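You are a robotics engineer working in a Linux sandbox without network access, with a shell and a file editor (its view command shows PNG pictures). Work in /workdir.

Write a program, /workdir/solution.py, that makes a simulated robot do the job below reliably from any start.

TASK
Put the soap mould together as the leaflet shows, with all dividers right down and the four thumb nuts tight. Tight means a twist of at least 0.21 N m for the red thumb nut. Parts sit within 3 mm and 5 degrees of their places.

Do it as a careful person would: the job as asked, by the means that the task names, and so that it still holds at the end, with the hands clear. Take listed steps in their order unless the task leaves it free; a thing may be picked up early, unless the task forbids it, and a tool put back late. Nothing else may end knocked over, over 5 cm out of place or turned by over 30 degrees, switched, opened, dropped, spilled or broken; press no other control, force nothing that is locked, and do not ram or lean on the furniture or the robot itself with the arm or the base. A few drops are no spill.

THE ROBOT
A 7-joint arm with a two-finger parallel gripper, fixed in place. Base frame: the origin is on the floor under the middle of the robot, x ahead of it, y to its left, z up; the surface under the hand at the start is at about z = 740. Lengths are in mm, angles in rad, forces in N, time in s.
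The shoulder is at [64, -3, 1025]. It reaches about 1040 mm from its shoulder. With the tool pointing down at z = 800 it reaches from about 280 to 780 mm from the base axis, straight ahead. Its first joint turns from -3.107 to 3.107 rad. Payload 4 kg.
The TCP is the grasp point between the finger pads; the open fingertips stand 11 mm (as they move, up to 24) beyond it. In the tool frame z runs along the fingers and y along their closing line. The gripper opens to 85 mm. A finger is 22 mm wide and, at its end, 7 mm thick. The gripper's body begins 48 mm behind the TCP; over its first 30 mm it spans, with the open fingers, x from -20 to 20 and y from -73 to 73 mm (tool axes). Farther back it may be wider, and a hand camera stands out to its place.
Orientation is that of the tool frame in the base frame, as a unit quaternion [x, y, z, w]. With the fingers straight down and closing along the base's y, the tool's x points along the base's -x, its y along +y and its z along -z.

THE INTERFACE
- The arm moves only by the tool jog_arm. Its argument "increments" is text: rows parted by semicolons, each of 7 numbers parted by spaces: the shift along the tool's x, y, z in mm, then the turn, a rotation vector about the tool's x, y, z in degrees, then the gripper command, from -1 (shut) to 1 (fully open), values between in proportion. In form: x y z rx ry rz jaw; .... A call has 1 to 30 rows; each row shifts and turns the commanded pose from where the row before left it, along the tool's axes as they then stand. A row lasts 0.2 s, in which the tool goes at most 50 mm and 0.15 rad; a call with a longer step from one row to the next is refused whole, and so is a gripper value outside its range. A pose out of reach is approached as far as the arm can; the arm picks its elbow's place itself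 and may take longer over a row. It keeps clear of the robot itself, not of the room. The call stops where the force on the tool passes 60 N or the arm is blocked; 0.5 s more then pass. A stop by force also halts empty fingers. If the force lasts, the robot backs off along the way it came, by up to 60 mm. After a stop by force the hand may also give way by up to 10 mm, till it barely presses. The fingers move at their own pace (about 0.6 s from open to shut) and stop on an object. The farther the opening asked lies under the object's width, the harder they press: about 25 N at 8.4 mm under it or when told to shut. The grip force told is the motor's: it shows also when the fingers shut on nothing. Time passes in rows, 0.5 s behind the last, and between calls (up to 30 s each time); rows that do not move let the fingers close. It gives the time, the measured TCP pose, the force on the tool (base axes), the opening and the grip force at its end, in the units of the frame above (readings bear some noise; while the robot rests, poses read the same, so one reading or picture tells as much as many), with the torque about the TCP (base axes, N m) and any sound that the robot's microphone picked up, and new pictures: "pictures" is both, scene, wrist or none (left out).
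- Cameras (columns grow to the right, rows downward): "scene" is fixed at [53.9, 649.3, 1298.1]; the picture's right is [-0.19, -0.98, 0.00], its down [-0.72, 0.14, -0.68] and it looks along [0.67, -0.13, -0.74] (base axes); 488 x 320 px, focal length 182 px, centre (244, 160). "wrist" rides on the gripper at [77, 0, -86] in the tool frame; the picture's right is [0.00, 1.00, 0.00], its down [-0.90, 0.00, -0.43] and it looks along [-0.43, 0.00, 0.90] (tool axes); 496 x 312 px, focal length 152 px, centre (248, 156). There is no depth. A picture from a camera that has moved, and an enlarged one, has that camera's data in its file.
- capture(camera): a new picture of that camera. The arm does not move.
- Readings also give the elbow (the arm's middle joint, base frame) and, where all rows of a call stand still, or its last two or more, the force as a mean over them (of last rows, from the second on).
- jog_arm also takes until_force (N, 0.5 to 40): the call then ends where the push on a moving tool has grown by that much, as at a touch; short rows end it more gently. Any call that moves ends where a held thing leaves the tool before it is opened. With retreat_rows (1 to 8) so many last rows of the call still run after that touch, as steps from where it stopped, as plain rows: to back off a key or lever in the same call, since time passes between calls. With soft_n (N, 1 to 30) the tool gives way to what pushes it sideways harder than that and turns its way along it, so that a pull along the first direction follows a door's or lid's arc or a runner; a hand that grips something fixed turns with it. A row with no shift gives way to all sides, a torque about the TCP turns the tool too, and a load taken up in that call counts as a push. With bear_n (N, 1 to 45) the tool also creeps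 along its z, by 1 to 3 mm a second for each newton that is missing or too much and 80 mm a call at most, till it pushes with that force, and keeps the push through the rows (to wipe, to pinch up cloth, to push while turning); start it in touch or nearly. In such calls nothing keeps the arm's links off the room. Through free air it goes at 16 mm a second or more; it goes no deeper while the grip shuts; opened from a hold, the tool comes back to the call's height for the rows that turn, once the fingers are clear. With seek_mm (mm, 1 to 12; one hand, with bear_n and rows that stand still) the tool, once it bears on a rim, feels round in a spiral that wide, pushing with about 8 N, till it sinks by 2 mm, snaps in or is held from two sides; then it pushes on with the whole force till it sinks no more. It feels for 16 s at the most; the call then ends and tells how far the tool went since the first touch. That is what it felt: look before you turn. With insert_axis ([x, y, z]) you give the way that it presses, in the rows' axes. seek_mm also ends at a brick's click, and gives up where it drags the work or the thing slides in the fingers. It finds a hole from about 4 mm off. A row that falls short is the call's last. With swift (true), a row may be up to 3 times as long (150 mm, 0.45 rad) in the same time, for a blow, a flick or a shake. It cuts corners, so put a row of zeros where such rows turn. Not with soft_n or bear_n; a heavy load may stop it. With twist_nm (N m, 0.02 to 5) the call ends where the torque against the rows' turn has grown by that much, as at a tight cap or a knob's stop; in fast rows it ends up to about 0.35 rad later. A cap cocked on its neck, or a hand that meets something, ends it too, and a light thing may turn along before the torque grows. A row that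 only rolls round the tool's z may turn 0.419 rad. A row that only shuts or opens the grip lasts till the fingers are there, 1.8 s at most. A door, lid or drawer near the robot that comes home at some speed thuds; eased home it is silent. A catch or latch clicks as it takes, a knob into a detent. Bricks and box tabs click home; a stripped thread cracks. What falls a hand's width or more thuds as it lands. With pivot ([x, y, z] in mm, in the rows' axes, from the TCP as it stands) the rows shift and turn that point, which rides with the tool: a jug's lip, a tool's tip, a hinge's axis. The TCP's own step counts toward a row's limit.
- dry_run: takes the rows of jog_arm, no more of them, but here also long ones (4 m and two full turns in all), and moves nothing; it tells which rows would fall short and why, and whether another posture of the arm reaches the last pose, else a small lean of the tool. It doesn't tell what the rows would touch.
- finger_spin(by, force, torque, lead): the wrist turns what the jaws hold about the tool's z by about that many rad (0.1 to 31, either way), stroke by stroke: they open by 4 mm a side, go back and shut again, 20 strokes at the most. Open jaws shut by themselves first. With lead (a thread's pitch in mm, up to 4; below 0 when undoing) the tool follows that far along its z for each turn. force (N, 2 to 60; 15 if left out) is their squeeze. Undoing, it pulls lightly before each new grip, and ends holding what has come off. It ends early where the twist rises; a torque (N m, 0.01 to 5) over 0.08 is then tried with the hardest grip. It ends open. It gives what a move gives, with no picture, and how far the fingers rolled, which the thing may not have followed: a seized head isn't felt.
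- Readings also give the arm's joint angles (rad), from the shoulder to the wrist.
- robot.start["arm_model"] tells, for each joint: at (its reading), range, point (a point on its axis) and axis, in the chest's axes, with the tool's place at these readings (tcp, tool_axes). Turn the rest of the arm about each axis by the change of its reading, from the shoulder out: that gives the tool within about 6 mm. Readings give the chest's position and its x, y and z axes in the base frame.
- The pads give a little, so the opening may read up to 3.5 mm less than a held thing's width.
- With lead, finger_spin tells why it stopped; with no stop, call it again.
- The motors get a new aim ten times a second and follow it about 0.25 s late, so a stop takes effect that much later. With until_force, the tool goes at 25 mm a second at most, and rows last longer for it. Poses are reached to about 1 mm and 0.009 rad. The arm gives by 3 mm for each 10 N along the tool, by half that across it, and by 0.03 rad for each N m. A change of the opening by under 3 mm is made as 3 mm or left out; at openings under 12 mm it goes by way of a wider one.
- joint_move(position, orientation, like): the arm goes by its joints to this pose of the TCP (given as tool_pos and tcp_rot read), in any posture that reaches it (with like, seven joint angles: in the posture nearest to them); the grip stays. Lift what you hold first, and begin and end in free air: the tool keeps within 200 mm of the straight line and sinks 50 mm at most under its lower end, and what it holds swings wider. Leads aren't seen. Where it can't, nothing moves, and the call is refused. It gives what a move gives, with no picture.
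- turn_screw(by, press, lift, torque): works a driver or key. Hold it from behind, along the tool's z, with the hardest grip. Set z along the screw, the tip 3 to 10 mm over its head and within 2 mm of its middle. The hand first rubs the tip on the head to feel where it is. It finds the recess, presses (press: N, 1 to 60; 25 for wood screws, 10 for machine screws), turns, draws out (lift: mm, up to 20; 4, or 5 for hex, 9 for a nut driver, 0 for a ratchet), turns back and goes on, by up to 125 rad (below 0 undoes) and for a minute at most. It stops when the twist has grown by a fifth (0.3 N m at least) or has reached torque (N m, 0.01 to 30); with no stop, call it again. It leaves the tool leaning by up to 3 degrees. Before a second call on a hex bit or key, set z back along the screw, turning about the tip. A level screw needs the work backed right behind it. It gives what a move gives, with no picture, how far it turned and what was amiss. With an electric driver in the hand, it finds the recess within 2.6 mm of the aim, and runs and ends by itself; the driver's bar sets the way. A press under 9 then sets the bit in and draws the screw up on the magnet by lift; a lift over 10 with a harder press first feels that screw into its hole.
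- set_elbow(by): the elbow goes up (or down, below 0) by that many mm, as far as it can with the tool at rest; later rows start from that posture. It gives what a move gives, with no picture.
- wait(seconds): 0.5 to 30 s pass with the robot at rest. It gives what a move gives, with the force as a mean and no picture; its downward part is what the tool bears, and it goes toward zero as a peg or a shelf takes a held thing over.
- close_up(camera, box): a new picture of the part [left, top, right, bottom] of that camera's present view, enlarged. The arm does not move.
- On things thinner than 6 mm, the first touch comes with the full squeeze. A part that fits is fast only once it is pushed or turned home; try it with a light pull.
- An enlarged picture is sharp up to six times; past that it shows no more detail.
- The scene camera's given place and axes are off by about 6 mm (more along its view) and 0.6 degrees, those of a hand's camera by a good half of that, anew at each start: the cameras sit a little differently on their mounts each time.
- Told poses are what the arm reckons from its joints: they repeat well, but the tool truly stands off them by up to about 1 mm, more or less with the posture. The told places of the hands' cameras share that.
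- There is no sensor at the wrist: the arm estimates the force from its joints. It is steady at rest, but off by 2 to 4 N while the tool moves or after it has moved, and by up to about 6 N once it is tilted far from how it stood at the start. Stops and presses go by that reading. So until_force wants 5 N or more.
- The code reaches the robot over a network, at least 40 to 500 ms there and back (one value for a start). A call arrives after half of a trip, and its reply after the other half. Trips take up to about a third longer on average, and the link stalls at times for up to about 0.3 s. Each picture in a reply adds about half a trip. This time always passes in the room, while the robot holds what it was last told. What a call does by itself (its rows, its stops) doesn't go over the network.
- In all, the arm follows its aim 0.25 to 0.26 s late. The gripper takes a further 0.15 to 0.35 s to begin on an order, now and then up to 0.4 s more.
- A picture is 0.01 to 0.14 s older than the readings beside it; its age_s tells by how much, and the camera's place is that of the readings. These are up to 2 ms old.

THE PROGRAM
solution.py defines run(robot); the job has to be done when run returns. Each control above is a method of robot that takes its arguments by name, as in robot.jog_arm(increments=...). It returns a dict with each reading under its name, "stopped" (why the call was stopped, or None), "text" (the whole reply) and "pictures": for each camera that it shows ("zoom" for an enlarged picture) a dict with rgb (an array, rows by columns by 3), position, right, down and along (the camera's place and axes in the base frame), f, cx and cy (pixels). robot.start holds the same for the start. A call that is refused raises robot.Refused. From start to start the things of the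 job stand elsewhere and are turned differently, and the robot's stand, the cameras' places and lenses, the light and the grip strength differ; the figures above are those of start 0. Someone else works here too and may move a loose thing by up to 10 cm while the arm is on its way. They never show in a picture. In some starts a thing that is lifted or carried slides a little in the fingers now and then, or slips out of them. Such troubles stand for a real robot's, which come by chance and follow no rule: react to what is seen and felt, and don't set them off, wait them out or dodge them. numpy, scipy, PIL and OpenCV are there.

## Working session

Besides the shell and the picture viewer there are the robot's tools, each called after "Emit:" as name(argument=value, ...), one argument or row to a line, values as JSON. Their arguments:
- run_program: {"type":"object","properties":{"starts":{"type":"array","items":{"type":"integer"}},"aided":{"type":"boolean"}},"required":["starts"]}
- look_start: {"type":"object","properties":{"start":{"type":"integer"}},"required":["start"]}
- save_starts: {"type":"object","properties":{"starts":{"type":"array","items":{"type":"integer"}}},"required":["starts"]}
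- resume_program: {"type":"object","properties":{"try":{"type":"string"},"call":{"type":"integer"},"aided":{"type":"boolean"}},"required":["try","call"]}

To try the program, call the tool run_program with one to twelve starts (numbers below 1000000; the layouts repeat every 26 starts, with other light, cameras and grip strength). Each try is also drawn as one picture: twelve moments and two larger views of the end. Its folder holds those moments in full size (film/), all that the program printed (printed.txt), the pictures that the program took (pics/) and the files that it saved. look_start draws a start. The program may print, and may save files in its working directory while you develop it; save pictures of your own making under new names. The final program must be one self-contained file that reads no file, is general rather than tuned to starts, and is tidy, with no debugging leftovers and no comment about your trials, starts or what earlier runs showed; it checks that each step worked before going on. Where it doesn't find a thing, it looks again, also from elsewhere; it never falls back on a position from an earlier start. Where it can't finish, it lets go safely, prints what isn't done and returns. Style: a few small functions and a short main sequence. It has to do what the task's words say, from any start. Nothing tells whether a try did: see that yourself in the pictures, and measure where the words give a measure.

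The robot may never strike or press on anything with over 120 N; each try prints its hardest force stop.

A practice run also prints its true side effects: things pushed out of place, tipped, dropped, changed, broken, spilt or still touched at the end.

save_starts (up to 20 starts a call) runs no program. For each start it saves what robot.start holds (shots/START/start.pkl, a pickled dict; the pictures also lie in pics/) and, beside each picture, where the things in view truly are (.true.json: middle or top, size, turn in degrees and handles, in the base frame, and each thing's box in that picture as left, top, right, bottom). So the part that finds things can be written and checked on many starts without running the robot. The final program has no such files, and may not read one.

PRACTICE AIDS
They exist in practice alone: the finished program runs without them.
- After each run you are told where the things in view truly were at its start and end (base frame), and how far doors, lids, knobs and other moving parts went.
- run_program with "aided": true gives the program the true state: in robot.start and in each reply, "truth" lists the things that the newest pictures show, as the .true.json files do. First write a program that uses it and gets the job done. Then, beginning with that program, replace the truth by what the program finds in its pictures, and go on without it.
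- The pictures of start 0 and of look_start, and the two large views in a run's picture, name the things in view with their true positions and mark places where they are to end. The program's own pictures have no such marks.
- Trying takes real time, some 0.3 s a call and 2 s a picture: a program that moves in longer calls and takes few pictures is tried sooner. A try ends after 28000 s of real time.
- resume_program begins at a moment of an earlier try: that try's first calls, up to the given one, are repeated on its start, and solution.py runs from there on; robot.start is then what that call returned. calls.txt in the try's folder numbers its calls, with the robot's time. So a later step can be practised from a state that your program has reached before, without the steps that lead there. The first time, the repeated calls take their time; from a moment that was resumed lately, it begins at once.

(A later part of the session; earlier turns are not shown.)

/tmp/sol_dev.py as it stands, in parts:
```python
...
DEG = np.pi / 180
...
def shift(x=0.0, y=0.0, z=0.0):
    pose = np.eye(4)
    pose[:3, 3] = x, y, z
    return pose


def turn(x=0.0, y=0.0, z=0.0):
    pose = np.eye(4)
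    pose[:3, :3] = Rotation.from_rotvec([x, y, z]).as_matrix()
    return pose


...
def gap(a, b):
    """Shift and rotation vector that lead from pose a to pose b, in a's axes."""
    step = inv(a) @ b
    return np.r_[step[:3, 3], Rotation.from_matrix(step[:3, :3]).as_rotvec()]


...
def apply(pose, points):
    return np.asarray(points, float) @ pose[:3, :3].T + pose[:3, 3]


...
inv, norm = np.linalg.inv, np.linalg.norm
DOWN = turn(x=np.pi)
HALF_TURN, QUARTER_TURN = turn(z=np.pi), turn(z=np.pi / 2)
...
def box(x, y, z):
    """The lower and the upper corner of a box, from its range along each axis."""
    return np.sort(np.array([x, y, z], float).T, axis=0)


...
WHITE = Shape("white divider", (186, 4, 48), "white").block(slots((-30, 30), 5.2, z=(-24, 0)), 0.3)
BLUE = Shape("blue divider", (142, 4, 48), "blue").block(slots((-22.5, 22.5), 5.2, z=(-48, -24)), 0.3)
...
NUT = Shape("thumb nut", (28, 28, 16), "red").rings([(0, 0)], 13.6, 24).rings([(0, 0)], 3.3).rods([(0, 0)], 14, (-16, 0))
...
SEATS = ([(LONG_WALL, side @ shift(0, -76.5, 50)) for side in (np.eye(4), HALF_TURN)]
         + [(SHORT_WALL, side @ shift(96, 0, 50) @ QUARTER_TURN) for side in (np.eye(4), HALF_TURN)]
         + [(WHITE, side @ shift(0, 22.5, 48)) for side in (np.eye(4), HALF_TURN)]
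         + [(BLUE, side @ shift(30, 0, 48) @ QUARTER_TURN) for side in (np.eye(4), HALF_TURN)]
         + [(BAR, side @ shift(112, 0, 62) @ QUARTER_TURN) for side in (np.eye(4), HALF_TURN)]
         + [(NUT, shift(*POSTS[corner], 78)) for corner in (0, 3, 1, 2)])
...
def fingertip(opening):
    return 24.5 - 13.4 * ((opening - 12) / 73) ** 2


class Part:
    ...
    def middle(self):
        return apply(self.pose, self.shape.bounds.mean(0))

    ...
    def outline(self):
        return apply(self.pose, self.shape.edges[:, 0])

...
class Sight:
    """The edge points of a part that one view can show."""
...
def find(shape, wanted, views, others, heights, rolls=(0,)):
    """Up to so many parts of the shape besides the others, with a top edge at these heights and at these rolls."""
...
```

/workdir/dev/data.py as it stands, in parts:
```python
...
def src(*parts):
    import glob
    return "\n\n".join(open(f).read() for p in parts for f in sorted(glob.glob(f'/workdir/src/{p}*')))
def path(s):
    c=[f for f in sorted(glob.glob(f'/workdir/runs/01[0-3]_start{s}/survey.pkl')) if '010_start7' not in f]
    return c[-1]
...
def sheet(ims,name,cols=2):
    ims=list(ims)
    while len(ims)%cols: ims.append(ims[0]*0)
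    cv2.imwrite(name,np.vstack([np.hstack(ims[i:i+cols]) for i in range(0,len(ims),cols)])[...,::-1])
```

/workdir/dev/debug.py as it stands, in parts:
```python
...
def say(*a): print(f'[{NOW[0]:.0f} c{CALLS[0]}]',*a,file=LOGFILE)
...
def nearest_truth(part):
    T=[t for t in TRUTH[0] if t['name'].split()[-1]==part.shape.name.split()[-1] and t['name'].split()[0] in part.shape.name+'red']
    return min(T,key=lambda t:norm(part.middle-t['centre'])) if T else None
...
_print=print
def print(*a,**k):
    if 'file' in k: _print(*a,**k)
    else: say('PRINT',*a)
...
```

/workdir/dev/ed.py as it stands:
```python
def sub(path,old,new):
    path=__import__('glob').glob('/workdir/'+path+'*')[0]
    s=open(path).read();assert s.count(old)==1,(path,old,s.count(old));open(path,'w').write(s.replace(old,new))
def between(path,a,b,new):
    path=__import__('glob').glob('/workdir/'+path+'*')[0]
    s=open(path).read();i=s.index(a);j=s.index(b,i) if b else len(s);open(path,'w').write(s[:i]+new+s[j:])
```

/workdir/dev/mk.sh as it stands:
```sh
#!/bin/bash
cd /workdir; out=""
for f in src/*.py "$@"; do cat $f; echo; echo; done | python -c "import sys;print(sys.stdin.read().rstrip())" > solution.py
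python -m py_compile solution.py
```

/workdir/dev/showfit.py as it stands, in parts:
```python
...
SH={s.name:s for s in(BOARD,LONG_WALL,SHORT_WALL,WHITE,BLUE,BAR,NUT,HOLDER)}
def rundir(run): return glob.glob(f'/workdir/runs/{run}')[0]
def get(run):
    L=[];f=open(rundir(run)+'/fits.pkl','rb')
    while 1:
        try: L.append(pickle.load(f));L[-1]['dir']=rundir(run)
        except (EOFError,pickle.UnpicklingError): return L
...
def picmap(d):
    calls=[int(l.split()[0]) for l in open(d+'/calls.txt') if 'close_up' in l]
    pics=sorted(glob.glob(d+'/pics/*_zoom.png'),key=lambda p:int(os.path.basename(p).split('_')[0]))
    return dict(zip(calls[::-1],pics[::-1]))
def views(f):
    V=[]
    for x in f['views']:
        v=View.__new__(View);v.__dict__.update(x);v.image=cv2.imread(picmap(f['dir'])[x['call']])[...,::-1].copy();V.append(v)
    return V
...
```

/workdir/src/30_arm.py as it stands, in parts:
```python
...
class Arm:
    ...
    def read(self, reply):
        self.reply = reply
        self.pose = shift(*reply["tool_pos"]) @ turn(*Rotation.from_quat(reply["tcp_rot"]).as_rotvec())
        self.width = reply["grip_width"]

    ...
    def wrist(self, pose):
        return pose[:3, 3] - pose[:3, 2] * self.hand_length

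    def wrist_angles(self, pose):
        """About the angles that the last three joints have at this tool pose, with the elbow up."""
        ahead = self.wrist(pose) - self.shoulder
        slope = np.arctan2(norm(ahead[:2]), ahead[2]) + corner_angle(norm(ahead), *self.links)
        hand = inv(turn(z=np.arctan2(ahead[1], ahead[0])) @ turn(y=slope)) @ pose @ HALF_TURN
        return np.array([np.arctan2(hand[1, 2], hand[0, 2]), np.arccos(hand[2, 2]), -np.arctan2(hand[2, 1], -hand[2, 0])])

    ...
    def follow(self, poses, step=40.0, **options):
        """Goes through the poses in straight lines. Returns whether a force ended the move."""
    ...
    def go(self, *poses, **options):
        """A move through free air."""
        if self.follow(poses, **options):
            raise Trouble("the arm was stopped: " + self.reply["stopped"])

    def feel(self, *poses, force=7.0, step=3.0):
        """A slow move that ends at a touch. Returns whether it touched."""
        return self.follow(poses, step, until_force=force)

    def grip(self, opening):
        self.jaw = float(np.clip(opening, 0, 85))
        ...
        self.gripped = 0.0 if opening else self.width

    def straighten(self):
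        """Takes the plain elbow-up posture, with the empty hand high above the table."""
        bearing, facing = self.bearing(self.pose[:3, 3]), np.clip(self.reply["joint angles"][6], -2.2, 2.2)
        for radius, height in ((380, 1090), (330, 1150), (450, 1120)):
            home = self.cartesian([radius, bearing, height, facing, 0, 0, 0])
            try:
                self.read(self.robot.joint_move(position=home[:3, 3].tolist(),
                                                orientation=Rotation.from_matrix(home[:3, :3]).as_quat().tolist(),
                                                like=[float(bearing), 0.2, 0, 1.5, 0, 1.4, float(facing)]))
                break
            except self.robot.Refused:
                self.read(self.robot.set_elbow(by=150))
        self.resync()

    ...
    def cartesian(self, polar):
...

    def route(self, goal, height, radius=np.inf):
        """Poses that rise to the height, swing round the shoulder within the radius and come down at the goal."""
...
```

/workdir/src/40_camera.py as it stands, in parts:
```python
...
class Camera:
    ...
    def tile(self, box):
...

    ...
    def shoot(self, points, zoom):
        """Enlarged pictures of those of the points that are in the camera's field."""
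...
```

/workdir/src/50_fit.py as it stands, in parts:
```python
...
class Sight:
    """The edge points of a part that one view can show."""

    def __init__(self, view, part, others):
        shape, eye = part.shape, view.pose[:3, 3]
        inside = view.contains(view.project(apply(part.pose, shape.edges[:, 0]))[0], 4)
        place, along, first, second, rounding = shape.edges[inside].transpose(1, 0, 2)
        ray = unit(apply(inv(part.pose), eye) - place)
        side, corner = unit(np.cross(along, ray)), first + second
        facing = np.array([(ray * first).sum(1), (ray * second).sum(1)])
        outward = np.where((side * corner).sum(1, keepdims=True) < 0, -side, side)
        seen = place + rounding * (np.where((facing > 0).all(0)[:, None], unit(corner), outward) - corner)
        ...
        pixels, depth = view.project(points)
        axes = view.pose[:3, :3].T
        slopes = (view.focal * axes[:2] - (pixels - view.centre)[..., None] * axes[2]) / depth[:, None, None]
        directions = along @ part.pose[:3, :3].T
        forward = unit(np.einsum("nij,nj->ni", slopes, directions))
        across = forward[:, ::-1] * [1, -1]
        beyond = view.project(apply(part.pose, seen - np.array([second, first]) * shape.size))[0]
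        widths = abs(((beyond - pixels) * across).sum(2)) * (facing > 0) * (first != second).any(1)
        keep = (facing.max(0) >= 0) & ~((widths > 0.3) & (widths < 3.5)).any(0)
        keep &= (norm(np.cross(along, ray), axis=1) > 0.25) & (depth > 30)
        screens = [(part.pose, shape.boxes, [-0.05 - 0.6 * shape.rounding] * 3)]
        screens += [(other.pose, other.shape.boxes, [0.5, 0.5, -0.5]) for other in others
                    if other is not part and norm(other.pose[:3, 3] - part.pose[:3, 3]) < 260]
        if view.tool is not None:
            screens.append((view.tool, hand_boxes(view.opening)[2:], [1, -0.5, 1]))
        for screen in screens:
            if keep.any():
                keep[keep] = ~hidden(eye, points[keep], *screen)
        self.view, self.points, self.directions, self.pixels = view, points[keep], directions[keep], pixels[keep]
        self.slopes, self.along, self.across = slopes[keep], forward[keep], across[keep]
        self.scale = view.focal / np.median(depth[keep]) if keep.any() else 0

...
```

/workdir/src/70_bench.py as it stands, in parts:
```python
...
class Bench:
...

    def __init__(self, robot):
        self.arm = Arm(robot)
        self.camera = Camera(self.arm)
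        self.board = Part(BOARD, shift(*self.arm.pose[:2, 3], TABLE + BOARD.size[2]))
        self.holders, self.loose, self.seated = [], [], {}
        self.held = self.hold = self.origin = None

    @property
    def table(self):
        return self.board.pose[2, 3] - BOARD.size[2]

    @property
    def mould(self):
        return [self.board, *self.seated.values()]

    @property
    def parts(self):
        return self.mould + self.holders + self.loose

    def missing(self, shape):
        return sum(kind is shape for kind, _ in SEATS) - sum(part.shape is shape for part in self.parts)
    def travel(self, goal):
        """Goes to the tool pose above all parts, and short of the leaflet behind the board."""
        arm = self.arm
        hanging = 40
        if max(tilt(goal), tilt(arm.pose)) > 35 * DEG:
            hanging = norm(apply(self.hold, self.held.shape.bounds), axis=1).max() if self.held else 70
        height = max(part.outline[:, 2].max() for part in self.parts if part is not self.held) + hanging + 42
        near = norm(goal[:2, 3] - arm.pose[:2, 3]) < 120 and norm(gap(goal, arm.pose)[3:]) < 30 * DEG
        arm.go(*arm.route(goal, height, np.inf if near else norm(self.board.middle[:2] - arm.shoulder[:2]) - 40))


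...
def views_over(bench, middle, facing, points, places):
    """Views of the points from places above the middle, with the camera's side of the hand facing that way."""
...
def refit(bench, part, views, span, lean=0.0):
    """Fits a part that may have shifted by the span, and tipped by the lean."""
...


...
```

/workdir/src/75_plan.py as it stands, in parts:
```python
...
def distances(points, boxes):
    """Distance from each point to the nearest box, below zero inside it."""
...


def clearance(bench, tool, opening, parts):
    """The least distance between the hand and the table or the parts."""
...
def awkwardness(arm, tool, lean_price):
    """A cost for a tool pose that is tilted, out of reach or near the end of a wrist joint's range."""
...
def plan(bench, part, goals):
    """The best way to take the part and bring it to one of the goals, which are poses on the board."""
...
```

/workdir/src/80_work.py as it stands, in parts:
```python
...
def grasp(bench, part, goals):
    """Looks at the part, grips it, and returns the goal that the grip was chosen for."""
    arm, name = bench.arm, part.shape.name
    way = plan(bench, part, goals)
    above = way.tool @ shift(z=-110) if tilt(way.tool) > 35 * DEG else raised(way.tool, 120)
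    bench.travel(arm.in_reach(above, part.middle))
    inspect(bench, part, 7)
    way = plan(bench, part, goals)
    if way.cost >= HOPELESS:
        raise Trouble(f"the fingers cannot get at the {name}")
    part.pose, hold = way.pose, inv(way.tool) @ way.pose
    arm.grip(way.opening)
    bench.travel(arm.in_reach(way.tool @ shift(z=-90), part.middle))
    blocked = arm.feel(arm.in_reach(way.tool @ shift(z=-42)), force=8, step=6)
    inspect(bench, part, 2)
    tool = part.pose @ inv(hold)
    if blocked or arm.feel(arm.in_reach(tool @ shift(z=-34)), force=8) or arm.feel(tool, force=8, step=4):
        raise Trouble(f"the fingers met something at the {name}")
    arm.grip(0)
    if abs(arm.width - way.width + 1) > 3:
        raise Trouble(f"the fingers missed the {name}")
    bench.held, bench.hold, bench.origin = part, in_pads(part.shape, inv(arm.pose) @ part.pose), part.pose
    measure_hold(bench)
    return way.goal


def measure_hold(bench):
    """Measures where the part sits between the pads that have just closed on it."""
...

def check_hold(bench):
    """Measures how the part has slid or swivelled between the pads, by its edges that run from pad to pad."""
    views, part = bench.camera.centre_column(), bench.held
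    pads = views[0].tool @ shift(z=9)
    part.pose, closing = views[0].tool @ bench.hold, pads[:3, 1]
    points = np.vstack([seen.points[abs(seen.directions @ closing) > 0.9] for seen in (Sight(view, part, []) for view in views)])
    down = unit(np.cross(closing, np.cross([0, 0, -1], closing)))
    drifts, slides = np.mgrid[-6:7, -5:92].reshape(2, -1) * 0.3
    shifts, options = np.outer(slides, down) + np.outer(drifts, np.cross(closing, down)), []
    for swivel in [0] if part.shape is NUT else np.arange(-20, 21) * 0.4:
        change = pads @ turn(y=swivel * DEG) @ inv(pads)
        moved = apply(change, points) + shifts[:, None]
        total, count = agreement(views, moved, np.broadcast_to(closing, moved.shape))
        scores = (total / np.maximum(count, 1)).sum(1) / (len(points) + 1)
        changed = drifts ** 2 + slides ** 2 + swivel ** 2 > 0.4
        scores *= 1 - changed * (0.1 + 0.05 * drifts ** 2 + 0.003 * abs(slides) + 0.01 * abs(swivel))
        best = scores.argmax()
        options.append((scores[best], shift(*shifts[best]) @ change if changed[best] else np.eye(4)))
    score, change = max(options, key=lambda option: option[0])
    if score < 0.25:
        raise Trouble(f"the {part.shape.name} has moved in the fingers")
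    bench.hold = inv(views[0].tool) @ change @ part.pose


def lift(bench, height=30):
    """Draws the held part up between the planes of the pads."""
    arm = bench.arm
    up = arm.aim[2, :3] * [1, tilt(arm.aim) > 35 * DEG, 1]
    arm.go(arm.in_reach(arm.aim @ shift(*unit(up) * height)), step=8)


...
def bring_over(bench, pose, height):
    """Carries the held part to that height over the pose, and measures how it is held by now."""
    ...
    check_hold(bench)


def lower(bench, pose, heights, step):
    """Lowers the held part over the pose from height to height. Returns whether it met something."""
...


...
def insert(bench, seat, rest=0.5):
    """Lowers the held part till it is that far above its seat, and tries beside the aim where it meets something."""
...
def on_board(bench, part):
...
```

View /workdir/v1.png

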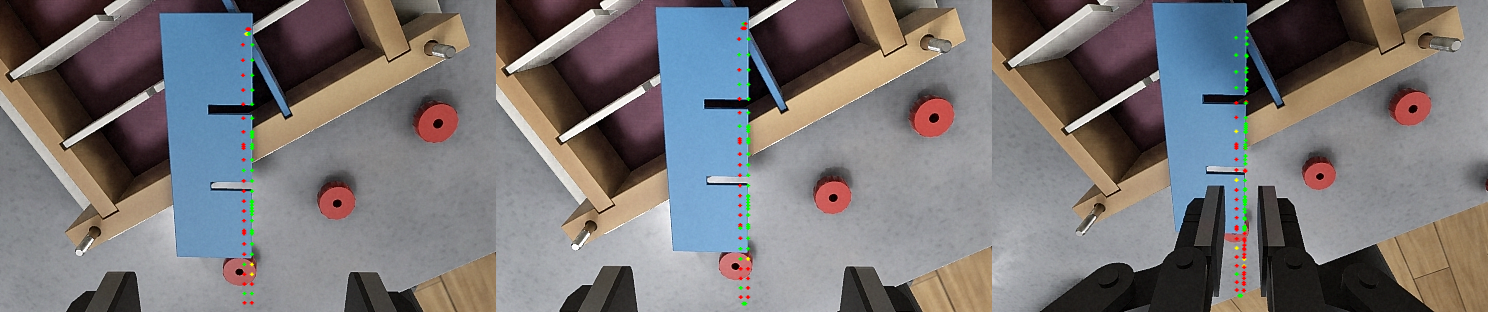

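```bash
cd /workdir && python - <<'E'
import sys;sys.path.insert(0,'dev')
from ed import *
sub('src/80','if abs(arm.width - way.width + 1) > 3:','if not max(way.width - 4, 2) < arm.width < way.width + 2.5:')
sub('src/50','''    """The edge points of a part that one view can show."""

    def __init__(self, view, part, others):''','''    """The edge points of a part that one view can show, but for those of faces that show as mere slivers."""

    def __init__(self, view, part, others, sliver=3.5):''')
sub('src/50','(widths < 3.5)','(widths < sliver)')
sub('src/50','[1, -0.5, 1]','[1, -0.5, 0]')
sub('src/80','''    points = np.vstack([seen.points[abs(seen.directions @ closing) > 0.9] for seen in (Sight(view, part, []) for view in views)])
''','''    seen = [Sight(view, part, [], sliver=0) for view in views]
    points = np.vstack([sight.points[abs(sight.directions @ closing) > 0.9] for sight in seen])
''')
sub('src/30','''        """Takes the plain elbow-up posture, with the empty hand high above the table."""
        bearing, facing = self.bearing(self.pose[:3, 3]), np.clip(self.reply["joint angles"][6], -2.2, 2.2)
''','''        """Takes the plain elbow-up posture, with the hand high above the table."""
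        bearing = self.bearing(self.pose[:3, 3])
        self.follow(self.route(self.cartesian([400, bearing, 1090, 0, 0, 0, 0]), 1090))
        facing = np.clip(self.reply["joint angles"][6], -2.2, 2.2)
''')
sub('src/30','''    def straighten(self):''','''    @property
    def askew(self):
        """Whether the elbow has wandered far round to one side."""
        return abs(self.reply["joint angles"][0] - self.bearing(self.wrist(self.pose))) > 1.2

    def straighten(self):''')
sub('src/70','''        arm.go(*arm.route(goal, height, np.inf if near else norm(self.board.middle[:2] - arm.shoulder[:2]) - 40))
''','''        radius = norm(self.board.middle[:2] - arm.shoulder[:2]) - 40
        arm.go(*arm.route(goal, height, np.inf if near else radius))
        if arm.askew:
            arm.straighten()
            arm.go(*arm.route(goal, height, radius))
''')
E
cat > dev/h5.py <<'E'
from showfit import *
import time,types,collections
S=src('80');S=S[S.index('def check_hold'):S.index('def lift')].replace("    if score < 0.25:","    SC[0]=score,len(points)\n    if score < 0.25:");SC=[0];exec(S)
R=collections.defaultdict(list)
for run in sys.argv[1:]:
    L=get(run)
    for i,f in enumerate(L):
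        if f['kind']!='hold': continue
        V=views(f);b=types.SimpleNamespace(camera=types.SimpleNamespace(centre_column=lambda:V),held=Part(SH[f['shape']],None),hold=f['h0'])
        try: check_hold(b)
        except Trouble: pass
        d=gap(f['h1'],b.hold)[[0,2,4]]/[1,1,DEG];R[f['shape']].append(SC[0])
        if abs(d).max()>.5 or SC[0][0]<.33: print(run,i,f['shape'],np.round(SC[0],2),'diff to old',d,'old change',gap(f['h0'],f['h1'])[[0,2,4]]/[1,1,DEG])
for k,v in R.items(): print(k,len(v),np.percentile(v,[0,10,50],axis=0).T.round(2).tolist())
E
cd dev && time python h5.py 024_start39 024_start40 024_start41 024_start42 024_start43 024_start44 022_start1
```

```text
024_start40 198 blue divider [0.64 9.  ] diff to old [ 1.04 -3.97  4.  ] old change [ 0. -0.  0.]
024_start40 199 blue divider [0.64 9.  ] diff to old [-1.2 -0.   0. ] old change [ 0. -0.  0.]
022_start1 110 white divider [ 0.52 24.  ] diff to old [-0.25 -4.87 -1.6 ] old change [ -0.52 -21.23   1.6 ]
022_start1 230 thumb nut [0.48 9.  ] diff to old [0.17 0.29 2.  ] old change [-0.16 -0.29 -2.  ]
022_start1 253 thumb nut [ 0.56 11.  ] diff to old [ 0.35 -0.34  3.6 ] old change [-0.06 -2.08 -3.6 ]
022_start1 257 thumb nut [0.54 8.  ] diff to old [-0.12 -0.29  4.  ] old change [ 0.1  0.3 -4. ]
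long wall 31 [[0.63, 0.73, 0.79], [18.0, 18.0, 21.0]]
short wall 28 [[0.61, 0.67, 0.77], [24.0, 24.0, 30.0]]
white divider 28 [[0.39, 0.54, 0.67], [12.0, 15.0, 15.0]]
blue divider 40 [[0.64, 0.73, 0.81], [6.0, 6.0, 9.0]]
clamp bar 33 [[0.68, 0.76, 0.83], [18.0, 18.0, 18.0]]
thumb nut 53 [[0.42, 0.52, 0.62], [8.0, 8.0, 11.0]]
real	0m59.153s
user	0m58.560s
sys	0m0.654s
```

```bash
cd /workdir && grep "HOLD 19[0-9]" runs/024_start40/log.txt | cut -c1-170; grep -B8 "HOLD 198" runs/024_start40/log.txt | cut -c1-150 | grep "fit\|grip"; cd dev; python showfit.py 1 024_start40 198 199
```

```text
[967 c596]   HOLD 198 blue divider changed [ 0.  0. -0.  0.  0.  0.] true-est [-1.78  0.29  0.7 ] (0, [871.0, 919.0])
[976 c601]   HOLD 199 blue divider changed [ 0.  0. -0.  0.  0.  0.] true-est [-1.71 -0.58  0.6 ] (0, [808.0, 856.0])
[944 c581]   fit 195 blue divider q0.89 [ 0.77 -0.2   0.    0.    0.    0.02] n 2
[946 c582]   grip 14.0 13.7 0.1 F [1.4, -1.8, -0.1] J [-0.888, 0.833, -0.405, 1.089, 0.311, 1.274, 1.766] pred [-0.    1.25  1.96]
[951 c585]   fit 196 blue divider q0.87 [ 0.18 -0.04 -0.    0.    0.    0.06] n 1
[958 c588]   grip 0 4.1 35.1 F [1.4, -3.4, 1.8] J [-0.88, 0.967, -0.363, 1.225, 0.354, 1.009, 1.724] pred [-0.    0.97  1.95]
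```

View /workdir/v1.png

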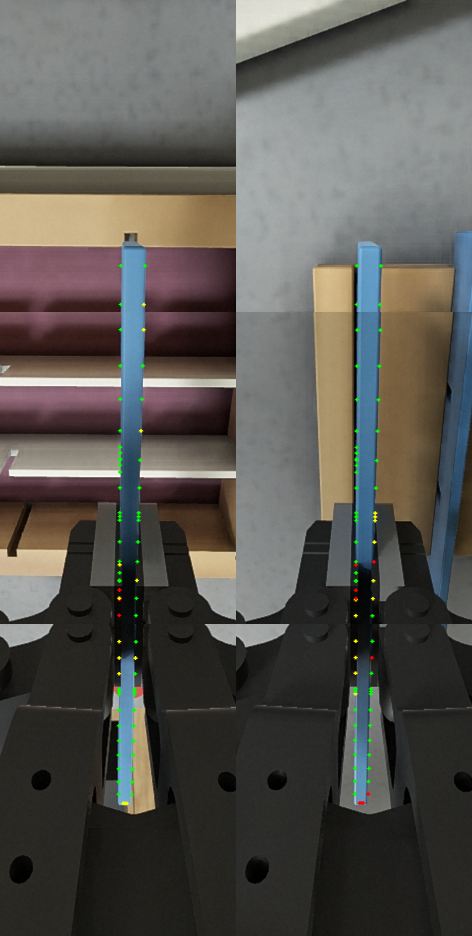

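```bash
cd /workdir && python - <<'E'
import sys;sys.path.insert(0,'dev')
from ed import *
sub('src/50','others, sliver=3.5):','others):')
sub('src/50','((widths > 0.3) & (widths < sliver))','((widths * depth > 0.6 * view.focal) & (widths < 3.5))')
sub('src/80','Sight(view, part, [], sliver=0)','Sight(view, part, [])')
E
cat > dev/h6.py <<'E'
from showfit import *
import time,types,collections
S=src('80');S=S[S.index('def check_hold'):S.index('def lift')].replace("    if score < 0.25:","    SC[0]=score,len(points)\n    if score < 0.25:");SC=[0];exec(S)
R=collections.defaultdict(list)
for run in sys.argv[1:]:
    L=get(run);h=None
    for i,f in enumerate(L):
        cam=lambda V:types.SimpleNamespace(centre_column=lambda:V)
        if f['kind']=='fit' and len(f['others'])==0 and len(f['views'])==3 and f['shape']!='board':
            V=views(f);b=types.SimpleNamespace(camera=cam(V),held=Part(SH[f['shape']],None),hold=inv(V[0].tool)@f['p0']);measure_hold(b)
        if f['kind']!='hold': continue
        V=views(f);b.camera=cam(V)
        try: check_hold(b)
        except Trouble: print('TROUBLE',run,i)
        if not f['truth']: continue
        e=[(np.array(f['truth']['centre'])-Part(b.held.shape,V[0].tool@h).middle)@V[0].tool[:3,:3] for h in(f['h1'],b.hold)]
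        d=gap(f['h1'],b.hold)/[1,1,1,DEG,DEG,DEG];R[f['shape']].append(np.r_[e[0],e[1],SC[0]])
        if abs(d).max()>.6 or SC[0][0]<.33: print(run,i,f['shape'],np.round(SC[0],2),'diff',d.round(1),'err old/new',e[0].round(1),e[1].round(1))
for k,v in R.items(): print(k,len(v),np.sqrt(np.mean(np.square(v),0))[:6].round(2),np.min(v,0)[6:])
E
cd dev && time python h6.py 024_start39 024_start40 024_start41 024_start42 024_start43 024_start44
```

```text
024_start40 198 blue divider [0.66 6.  ] diff [-1.3 -0.   1.5 -0.  -1.6 -0. ] err old/new [-1.5  0.4  0.9] [-0.8  0.4  2.4]
024_start40 199 blue divider [0.67 9.  ] diff [-1.1 -0.   0.   0.   0.  -0. ] err old/new [-1.9 -0.1  0.6] [-0.8 -0.1  0.6]
024_start40 212 blue divider [0.84 9.  ] diff [ 0.7 -0.  -0.   0.  -0.  -0. ] err old/new [0.4 0.5 1. ] [-0.3  0.4  0.9]
024_start40 218 blue divider [0.82 9.  ] diff [ 0.7 -0.  -0.   0.  -0.  -0. ] err old/new [ 0.4 -0.2  1. ] [-0.3 -0.2  0.9]
024_start40 224 blue divider [0.86 9.  ] diff [ 0.7 -0.  -0.   0.  -0.  -0. ] err old/new [ 1.  -0.2  0.2] [ 0.3 -0.3  0.2]
024_start40 225 blue divider [0.86 9.  ] diff [ 0.7 -0.  -0.   0.  -0.  -0. ] err old/new [0.9 0.2 0.9] [0.3 0.2 0.8]
024_start41 114 white divider [ 0.39 24.  ] diff [-0.1  0.1 -2.   0.1  1.2 -0.1] err old/new [-0.7  0.1  2.2] [-1.   0.2  0.2]
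long wall 27 [0.49 0.38 0.6  0.49 0.38 0.59] [ 0.63 18.  ]
short wall 24 [0.5  0.52 0.52 0.53 0.52 0.54] [ 0.57 24.  ]
white divider 24 [0.53 0.51 0.73 0.55 0.54 0.58] [ 0.37 12.  ]
blue divider 36 [0.75 0.44 0.78 0.58 0.47 0.84] [0.66 6.  ]
clamp bar 29 [0.45 0.48 0.69 0.45 0.48 0.69] [ 0.68 18.  ]
thumb nut 48 [0.71 0.52 0.6  0.71 0.51 0.6 ] [0.42 8.  ]
real	0m54.401s
user	0m54.008s
sys	0m0.536s
```

```bash
cd /workdir && cat > dev/exp1.py <<'E'
LAST=0
from scipy.spatial import Delaunay
def free_spot(b,part):
    P=np.vstack([p.outline[:,:2] for p in b.parts if p is not part]);H=Delaunay(P);best=(0,None)
    for r in range(400,700,20):
        for a in range(-60,61,3):
            f=shift(*b.arm.shoulder[:2],b.table)@turn(z=b.arm.bearing(b.board.middle)+a*DEG)@shift(r)
            if H.find_simplex(f[:2,3])<0 or on_board(b,Part(NUT,f)): continue
            for h in range(0,180,20):
                g=f@turn(z=h*DEG);d=distances(apply(inv(g),np.c_[P,P[:,0]*0+b.table]),box((-93,93),(-30,30),(-1,1))[None]).min()
                if d>best[0]: best=(d,g)
    say('spot',best[0]);return best[1]
def lay_flat(b,part):
    g=free_spot(b,part);grasp(b,part,[SEATS[4][1],SEATS[6][1]]);lift(b)
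    pose=min((g@s@shift(0,15,4)@turn(x=35*DEG)@shift(z=48) for s in(np.eye(4),HALF_TURN)),key=lambda p:awkwardness(b.arm,p@inv(b.hold),5))
    bring_over(b,pose,60);lower(b,pose,(10,0),3);b.arm.grip(40);b.held=None;b.arm.go(b.arm.aim@shift(z=-50));b.arm.grip(85);b.loose.remove(part);return g[:3,3]
def relocate(b,shape,spot):
    around=spot+np.array(list(itertools.product(range(-120,121,30),range(-120,121,30),[0])))
    V=views_over(b,spot+[0,0,40],b.arm.bearing(spot),around,((-50,-70),(-50,70),(50,0)))
    f=find(shape,1,V,b.parts,b.table+np.arange(2,60,2),np.arange(0,360,6)*DEG)[0];refit(b,f,V,3,lean=3);b.loose.append(f);return f
def PROBE(b):
    arm=b.arm;shape=(WHITE,BLUE)[int(np.sum(b.camera.picture['rgb']))%3==0]
    part=min((p for p in b.loose if p.shape is shape),key=lambda p:plan(b,p,[SEATS[4][1],SEATS[6][1]]).cost)
    part=relocate(b,shape,lay_flat(b,part));_print(shape.name,part.middle,part.pose[2,:3])
    for off,dz,to,bear in [(45,0,0,0),(45,0,42,0),(45,1.5,0,0),(45,-1,0,0),(45,None,0,0),(45,None,42,0),(0,0,0,0),(0,None,0,0),(60,0,0,0),(60,None,0,0),(45,None,0,8),(15,0,0,0)]:
        cands=[]
        for s,f in itertools.product((-1,1),(np.eye(4),HALF_TURN)):
            up=np.sign(part.pose[2,1]);side=shift(s*off,up*2,-24)@turn(x=-up*np.pi/2)
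            t=part.pose@side@shift(0,0,-3.33)@f@DOWN@shift(z=-fingertip(48));cands.append((awkwardness(arm,t,2)-min(clearance(b,t,58,b.parts[:-1]),5)+abs(arm.wrist_angles(t)[2]),t))
        t=min(cands,key=lambda c:c[0])[1];hold=inv(t)@part.pose
        arm.grip(58);b.travel(t@shift(z=-42));refit(b,part,b.camera.shoot(part.outline,2),7);t=part.pose@inv(hold)
        arm.feel(t@shift(z=-8),force=8)
        if dz is None: arm.feel(t@shift(z=7),force=5,step=1);z=gap(t,arm.pose)[2]
        else: arm.feel(t@shift(z=dz),force=8,step=2);z=gap(t,arm.pose)[2]
        F0=arm.reply['force'][2]
        if dz is None and not bear: arm.go(arm.aim@shift(z=-2))
        arm.grip(to);w=arm.width;F=arm.reply['force'][2];TRUTH[0]=[];v=b.camera.tile([124,78,372,234]);tr=nearest_truth(part)
        arm.gripped=0;arm.go(arm.aim@shift(z=-6),step=2);w2=arm.width;arm.go(arm.aim@shift(z=5),step=2)
        _print(off,dz,to,bear,'z %.1f F0 %.1f | w %.1f F %.1f w2 %.1f'%(z,F0,w,F,w2),'c',CALLS[0],tr and (tr['tilt'],tr['foot_top_z']))
        if w<40: arm.go(arm.aim@shift(z=-40))
        arm.grip(58);arm.go(arm.aim@shift(z=-40))
        if w<40 or w2<40:
            arm.grip(85);b.loose.remove(part);part=relocate(b,shape,np.r_[part.middle[:2],b.table])
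def finish(b): pass
E
dev/mk.sh dev/debug.py dev/exp1.py
```

```text
(no output)
```

Emit:
run_program(
  starts=[28,36,38],
  aided=true,
)

```text
start 28: the program ran to its end; ended at 261 s after 129 calls; force stops 0; side effects: none; picture: runs/025_start28/film.png
truly, at the start (base frame, mm): soap mould board middle [462.0, 432.0, 788.0], turned -45.0 degrees; long mould wall middle [232.0, 774.0, 765.0], turned -35.0 degrees; short mould wall middle [194.0, 622.0, 765.0], turned -43.0 degrees; long mould wall middle [241.0, 656.0, 765.0], turned -50.0 degrees; short mould wall middle [145.0, 595.0, 765.0], turned -60.0 degrees; white divider middle [726.0, 276.0, 772.0], turned -64.0 degrees; blue divider middle [658.0, 243.0, 772.0], turned -64.0 degrees; clamp bar middle [78.0, 534.0, 746.0], turned -34.0 degrees; white divider middle [760.0, 293.0, 772.0], turned -64.0 degrees; blue divider middle [692.0, 259.0, 772.0], turned -64.0 degrees; clamp bar middle [570.0, 110.0, 746.0], turned -79.0 degrees; red thumb nut middle [292.0, 353.0, 748.0], turned -166.0 degrees; red thumb nut middle [445.0, 251.0, 748.0], turned -139.0 degrees; red thumb nut middle [371.0, 298.0, 748.0], turned 43.0 degrees; red thumb nut middle [406.0, 136.0, 748.0], turned -89.0 degrees; divider holder middle [709.0, 268.0, 751.0], turned -64.0 degrees
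truly, at the end (base frame, mm): soap mould board middle [462.0, 432.0, 788.0], turned -45.0 degrees; long mould wall middle [232.0, 774.0, 765.0], turned -35.0 degrees; short mould wall middle [194.0, 622.0, 765.0], turned -43.0 degrees; long mould wall middle [241.0, 656.0, 765.0], turned -50.0 degrees; short mould wall middle [145.0, 595.0, 765.0], turned -60.0 degrees; white divider middle [180.0, 369.0, 742.0], turned 26.0 degrees; blue divider middle [658.0, 243.0, 772.0], turned -64.0 degrees; clamp bar middle [78.0, 534.0, 746.0], turned -34.0 degrees; white divider middle [760.0, 293.0, 772.0], turned -64.0 degrees; blue divider middle [692.0, 259.0, 772.0], turned -64.0 degrees; clamp bar middle [570.0, 110.0, 746.0], turned -79.0 degrees; red thumb nut middle [292.0, 353.0, 748.0], turned -166.0 degrees; red thumb nut middle [445.0, 251.0, 748.0], turned -139.0 degrees; red thumb nut middle [371.0, 298.0, 748.0], turned 43.0 degrees; red thumb nut middle [406.0, 136.0, 748.0], turned -89.0 degrees
white divider [164.4  393.53 741.37] [-0.    1.    0.02]
45 0 0 0 z 0.3 F0 1.7 | w 48.1 F 1.5 w2 48.1 c 105 (90, [740.0, 744.0])
45 0 42 0 z -0.0 F0 1.5 | w 42.3 F 0.2 w2 42.3 c 116 (90, [740.0, 744.0])

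start 36: the program ran to its end; ended at 446 s after 261 calls; force stops 0; side effects: none; picture: runs/025_start36/film.png
truly, at the start (base frame, mm): soap mould board middle [522.0, 386.0, 788.0], turned -45.0 degrees; long mould wall middle [405.0, 688.0, 765.0], turned -48.0 degrees; short mould wall middle [255.0, 580.0, 765.0], turned -57.0 degrees; long mould wall middle [317.0, 611.0, 765.0], turned -37.0 degrees; short mould wall middle [241.0, 439.0, 765.0], turned -41.0 degrees; white divider middle [780.0, 156.0, 772.0], turned -50.0 degrees; blue divider middle [722.0, 107.0, 772.0], turned -50.0 degrees; clamp bar middle [161.0, 418.0, 746.0], turned -39.0 degrees; white divider middle [809.0, 180.0, 772.0], turned -50.0 degrees; blue divider middle [751.0, 131.0, 772.0], turned -50.0 degrees; clamp bar middle [565.0, 96.0, 746.0], turned -38.0 degrees; red thumb nut middle [364.0, 306.0, 748.0], turned 158.0 degrees; red thumb nut middle [340.0, 232.0, 748.0], turned 93.0 degrees; red thumb nut middle [406.0, 273.0, 748.0], turned 107.0 degrees; red thumb nut middle [422.0, 167.0, 748.0], turned 4.0 degrees
truly, at the end (base frame, mm): soap mould board middle [522.0, 386.0, 788.0], turned -45.0 degrees; long mould wall middle [405.0, 688.0, 765.0], turned -48.0 degrees; short mould wall middle [255.0, 580.0, 765.0], turned -57.0 degrees; long mould wall middle [317.0, 611.0, 765.0], turned -37.0 degrees; short mould wall middle [241.0, 439.0, 765.0], turned -41.0 degrees; white divider middle [758.0, 162.0, 772.0], turned -67.0 degrees; blue divider middle [686.0, 223.0, 742.0], turned -156.0 degrees; clamp bar middle [161.0, 418.0, 746.0], turned -39.0 degrees; white divider middle [792.0, 176.0, 772.0], turned -67.0 degrees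; blue divider middle [714.0, 164.0, 772.0], turned -66.0 degrees; clamp bar middle [565.0, 96.0, 746.0], turned -38.0 degrees; red thumb nut middle [364.0, 306.0, 748.0], turned 158.0 degrees; red thumb nut middle [340.0, 232.0, 748.0], turned 93.0 degrees; red thumb nut middle [406.0, 273.0, 748.0], turned 107.0 degrees; red thumb nut middle [422.0, 167.0, 748.0], turned 4.0 degrees
blue divider [658.42 232.67 742.87] [ 0.    1.   -0.03]
45 0 0 0 z -0.7 F0 -0.1 | w 0.0 F -1.8 w2 0.0 c 102 (90, [740.0, 744.0])
45 0 42 0 z 0.4 F0 1.3 | w 42.9 F 0.0 w2 42.2 c 129 (90, [740.0, 744.0])
45 1.5 0 0 z 2.1 F0 1.7 | w 0.0 F -0.8 w2 0.0 c 141 (90, [740.0, 744.0])
45 -1 0 0 z -16.9 F0 2.7 | w 0.0 F 9.6 w2 0.0 c 168 (90, [740.0, 744.0])
45 None 0 0 z -18.3 F0 1.3 | w 0.0 F 3.5 w2 0.0 c 194 (90, [740.0, 744.0])
45 None 42 0 z -19.2 F0 1.7 | w 42.2 F 0.6 w2 41.9 c 220 (90, [740.0, 744.0])
0 0 0 0 z -24.5 F0 2.5 | w 45.5 F 6.6 w2 32.7 c 231 (90, [740.0, 744.0])
0 None 0 0 z -24.1 F0 3.9 | w 33.3 F 7.8 w2 33.3 c 257 (90, [740.0, 744.0])

start 38: the program ran to its end; ended at 211 s after 118 calls; force stops 0; side effects: none; picture: runs/025_start38/film.png
truly, at the start (base frame, mm): soap mould board middle [539.0, 321.0, 788.0], turned -45.0 degrees; long mould wall middle [343.0, 641.0, 765.0], turned -37.0 degrees; short mould wall middle [314.0, 518.0, 765.0], turned -43.0 degrees; long mould wall middle [333.0, 565.0, 765.0], turned -41.0 degrees; short mould wall middle [316.0, 426.0, 765.0], turned -47.0 degrees; white divider middle [713.0, 76.0, 772.0], turned -34.0 degrees; blue divider middle [671.0, 13.0, 772.0], turned -34.0 degrees; clamp bar middle [223.0, 387.0, 746.0], turned -39.0 degrees; white divider middle [734.0, 108.0, 772.0], turned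 -34.0 degrees; blue divider middle [692.0, 45.0, 772.0], turned -34.0 degrees; clamp bar middle [580.0, 5.0, 746.0], turned 135.0 degrees; red thumb nut middle [341.0, 283.0, 748.0], turned 23.0 degrees; red thumb nut middle [378.0, 228.0, 748.0], turned 74.0 degrees; red thumb nut middle [484.0, 145.0, 748.0], turned 88.0 degrees; red thumb nut middle [553.0, 114.0, 748.0], turned 81.0 degrees
truly, at the end (base frame, mm): soap mould board middle [539.0, 321.0, 788.0], turned -45.0 degrees; long mould wall middle [343.0, 641.0, 765.0], turned -37.0 degrees; short mould wall middle [314.0, 519.0, 765.0], turned -44.0 degrees; long mould wall middle [333.0, 568.0, 765.0], turned -43.0 degrees; short mould wall middle [316.0, 426.0, 765.0], turned -47.0 degrees; white divider middle [713.0, 76.0, 772.0], turned -34.0 degrees; blue divider middle [671.0, 13.0, 772.0], turned -34.0 degrees; clamp bar middle [223.0, 387.0, 746.0], turned -39.0 degrees; white divider middle [734.0, 108.0, 772.0], turned -34.0 degrees; blue divider middle [231.0, 573.0, 742.0], turned 107.0 degrees; clamp bar middle [580.0, 5.0, 746.0], turned 135.0 degrees; red thumb nut middle [341.0, 283.0, 748.0], turned 23.0 degrees; red thumb nut middle [378.0, 228.0, 748.0], turned 74.0 degrees; red thumb nut middle [484.0, 145.0, 748.0], turned 88.0 degrees; red thumb nut middle [553.0, 114.0, 748.0], turned 81.0 degrees
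blue divider [210.8  566.2  741.58] [-0.    1.   -0.03]
```

```bash
cd /workdir/dev && grep -h "EVENT\|spot" ../runs/025_start*/log.txt | cut -c1-150; awk '/c106\]/,/c119\]/' ../runs/025_start28/log.txt | sed 's/J \[.*//' | cut -c1-150; python - <<'E'
from showfit import *
ims=[cv2.imread(picmap(rundir(r))[c])[...,::-1] for r,c in(('025_start28',105),('025_start28',116),('025_start36',102),('025_start36',129),('025_start36',141),('025_start36',168))]
sheet(ims,'/workdir/v1.png',3)
E
```

```text
[92 c55] spot 49.87656197444085
[229 c113] EVENT text stopped in row 1: the held thing left the tool; the commanded pose is now the measured one
[232 c115] EVENT short [-1.7  0.6  3.4  0.1 -0.2 -0.1] [1.058, 0.742, -0.29, 1.84, 0.365, 0.627, -0.988] 627, -0.988]
[252 c126] EVENT text stopped in row 4: the held thing left the tool; the commanded pose is now the measured one
[252 c126] EVENT STOPPED the arm was stopped: stopped in row 4: the held thing left the tool; the commanded pose is now the measured one
[85 c55] spot 22.65714999980952
[179 c99] EVENT text stopped in row 1: the held thing left the tool; the commanded pose is now the measured one
[181 c101] EVENT short [-1.1 -0.9  5.7 -0.1 -0.3  0. ] [0.309, 0.956, -0.091, 1.243, 0.126, 0.932, 0.302] 932, 0.302]
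[219 c126] EVENT text stopped in row 1: the held thing left the tool; the commanded pose is now the measured one
[222 c128] EVENT short [-0.4 -1.7  2.5  0.  -0.3  0.1] [0.278, 0.981, -0.089, 1.199, 0.134, 0.953, 0.278] .953, 0.278]
[241 c138] EVENT text stopped in row 1: the held thing left the tool; the commanded pose is now the measured one
[244 c140] EVENT short [-1.8 -0.7  6.3  0.  -0.3 -0. ] [0.264, 0.988, -0.099, 1.173, 0.141, 0.97, 0.314] 0.97, 0.314]
[285 c168] EVENT short [-0.6 -1.3  5.5  0.1 -0.1 -0.3] [0.244, 0.99, -0.099, 1.127, 0.168, 1.007, 0.323] bow: [402.0, 80.1, 1256.2]
[287 c169] EVENT short [ 1.   2.  -6.2 -0.1  0.1  0.1] [0.246, 0.941, -0.106, 1.112, 0.161, 1.072, 0.326] .072, 0.326]
[371 c224] EVENT short [-3.1 -4.5  8.7  0.9 -0.6 -0.3] [0.309, 1.066, -0.07, 0.848, 0.077, 1.215, 0.044] ow: [412.0, 106.9, 1228.2]
[388 c231] EVENT short [-1.9 -0.1  5.2 -0.1 -0.4  0. ] [0.311, 1.089, -0.073, 0.866, 0.07, 1.176, 0.044] 44]
[397 c233] EVENT short [ 2.3 -0.3 -7.7  0.1  0.8  0.1] [0.311, 1.058, -0.075, 0.826, 0.068, 1.258, 0.047] 258, 0.047]
[418 c249] EVENT short [-3.4 -3.2  8.1  0.8 -0.8 -0.3] [0.325, 1.051, -0.061, 0.885, 0.087, 1.182, 0.014] ow: [407.9, 112.1, 1234.0]
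[436 c257] EVENT short [-1.6 -0.2  3.3 -0.  -0.1  0.1] [0.323, 1.082, -0.066, 0.885, 0.084, 1.159, 0.024] 24]
[438 c258] EVENT text stopped in row 3: the held thing left the tool; the commanded pose is now the measured one
[438 c258] EVENT STOPPED the arm was stopped: stopped in row 3: the held thing left the tool; the commanded pose is now the measured one
[118 c73] spot 10.259217838167274
[203 c115] EVENT text stopped in row 5: the held thing left the tool; the commanded pose is now the measured one
[203 c115] EVENT STOPPED the arm was stopped: stopped in row 5: the held thing left the tool; the commanded pose is now the measured one
[213 c106]   grip 58 58.0 0.1 F [-1.2, 1.0, 2.7] 
[215 c108]   grip 58 58.0 0.1 F [-2.1, 0.5, -0.2] 
[219 c110]   fit 28 white divider q0.84 [ 0.72 -0.03  0.37 -0.    0.18 -0.  ] n 1
[223 c111]   feel {'force': 8} False left [-0.04 -0.4  -0.  ] [ 0.26 -0.15 -0.05] F [-2.0, -0.3, 2.0] w 58.0
[226 c112]   feel {'force': 8, 'step': 2} False left [ 0.43  0.19 -0.  ] [ 0.26 -0.15 -0.05] F [-1.4, 1.4, 1.5] w 58.0
[229 c113] EVENT text stopped in row 1: the held thing left the tool; the commanded pose is now the measured one
[229 c113]   grip 42 42.3 0.0 F [-2.2, -0.5, 0.2] 
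[232 c115] EVENT short [-1.7  0.6  3.4  0.1 -0.2 -0.1] [1.058, 0.742, -0.29, 1.84, 0.365, 0.627, -0.988] 627, -0.988]
elbow: [204.0, 244.1, 1336.0]
joints allow a turn about the tool's z of: [3.142, -4.712]
chest position: [0.1, 0.1, 1024.8]
chest axes: [[1.0, 0.0, 0.0], [0.0, 1.0, 0.0], [0.0, 0.0, 1.0]]
[235 c117]   grip 58 58.3 0.1 F [-1.1, 0.5, 1.1] 
[238 c119]   grip 58 58.3 0.2 F [-1.3, -0.2, -1.5] Traceback (most recent call last):
  File "<stdin>", line 2, in <module>
KeyError: 105
```

View /workdir/v1.png

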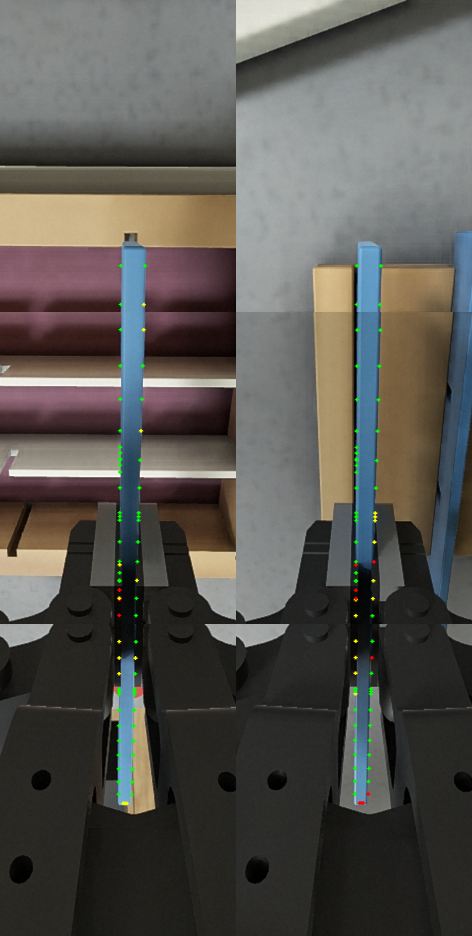

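```bash
cd /workdir && python - <<'E'
s=open('dev/exp1.py').read()
s=s.replace("say('spot',best[0]);return best[1]","say('spot',best[0]);return best[1] if best[0]>45 else b.board.pose")
a=s.index("    for off,dz,to,bear")
s=s[:a]+'''    for off,pre,to,gapz in [(45,5,0,0),(45,10,0,0),(45,15,0,0),(45,5,0,2),(45,5,46.5,0),(45,5,46.5,2),(0,5,0,0),(0,5,0,2),(60,10,0,0),(45,10,46.5,0),(15,5,0,1),(45,5,0,1),(45,10,0,0),(45,5,0,0)]:
        cands=[]
        for s,f in itertools.product((-1,1),(np.eye(4),HALF_TURN)):
            up=np.sign(part.pose[2,1]);side=shift(s*off,up*2,-24)@turn(x=-up*np.pi/2)
            t=part.pose@side@shift(0,0,-3.33)@f@DOWN@shift(z=-fingertip(48));cands.append((awkwardness(arm,t,2)-3*min(clearance(b,t,58,b.parts[:-1]),5)+abs(arm.wrist_angles(t)[2]),t))
        t=min(cands,key=lambda c:c[0])[1];hold=inv(t)@part.pose
        if clearance(b,t,58,b.parts[:-1])<-1: _print('no room');continue
        arm.grip(58);b.travel(t@shift(z=-42));refit(b,part,b.camera.shoot(part.outline,2),7);t=part.pose@inv(hold)
        arm.feel(t@shift(z=-8),force=8)
        arm.feel(t@shift(z=12),force=pre,step=1);z=gap(t,arm.pose)[2];za=gap(t,arm.aim)[2]
        F0=arm.reply['force'][2]
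        if gapz: arm.go(t@shift(z=z-gapz))
        arm.grip(to);w=arm.width;F=arm.reply['force'][2];z1=gap(t,arm.pose)[2];c=CALLS[0];v=b.camera.tile([124,78,372,234])
        arm.gripped=0;arm.follow([t@shift(z=-8)],step=2);w2=arm.width;TRUTH[0]=[];v=b.camera.tile([124,78,372,234]);tr=nearest_truth(part);arm.follow([t@shift(z=-1)],step=2)
        _print(off,pre,to,gapz,'z %.1f/%.1f F0 %.1f | w %.1f F %.1f z %.1f w2 %.1f'%(z,za,F0,w,F,z1,w2),'c',c,tr and (tr['tilt'],tr['foot_top_z']))
        if w2<47: arm.follow([t@shift(z=-40)])
        arm.grip(58);arm.follow([t@shift(z=-40)])
        if w2<47:
            arm.grip(85);b.loose.remove(part);part=relocate(b,shape,np.r_[part.middle[:2],b.table])
def finish(b): _print(EVENTS[-1:])
'''
open('dev/exp1.py','w').write(s)
E
dev/mk.sh dev/debug.py dev/exp1.py
```

```text
(no output)
```

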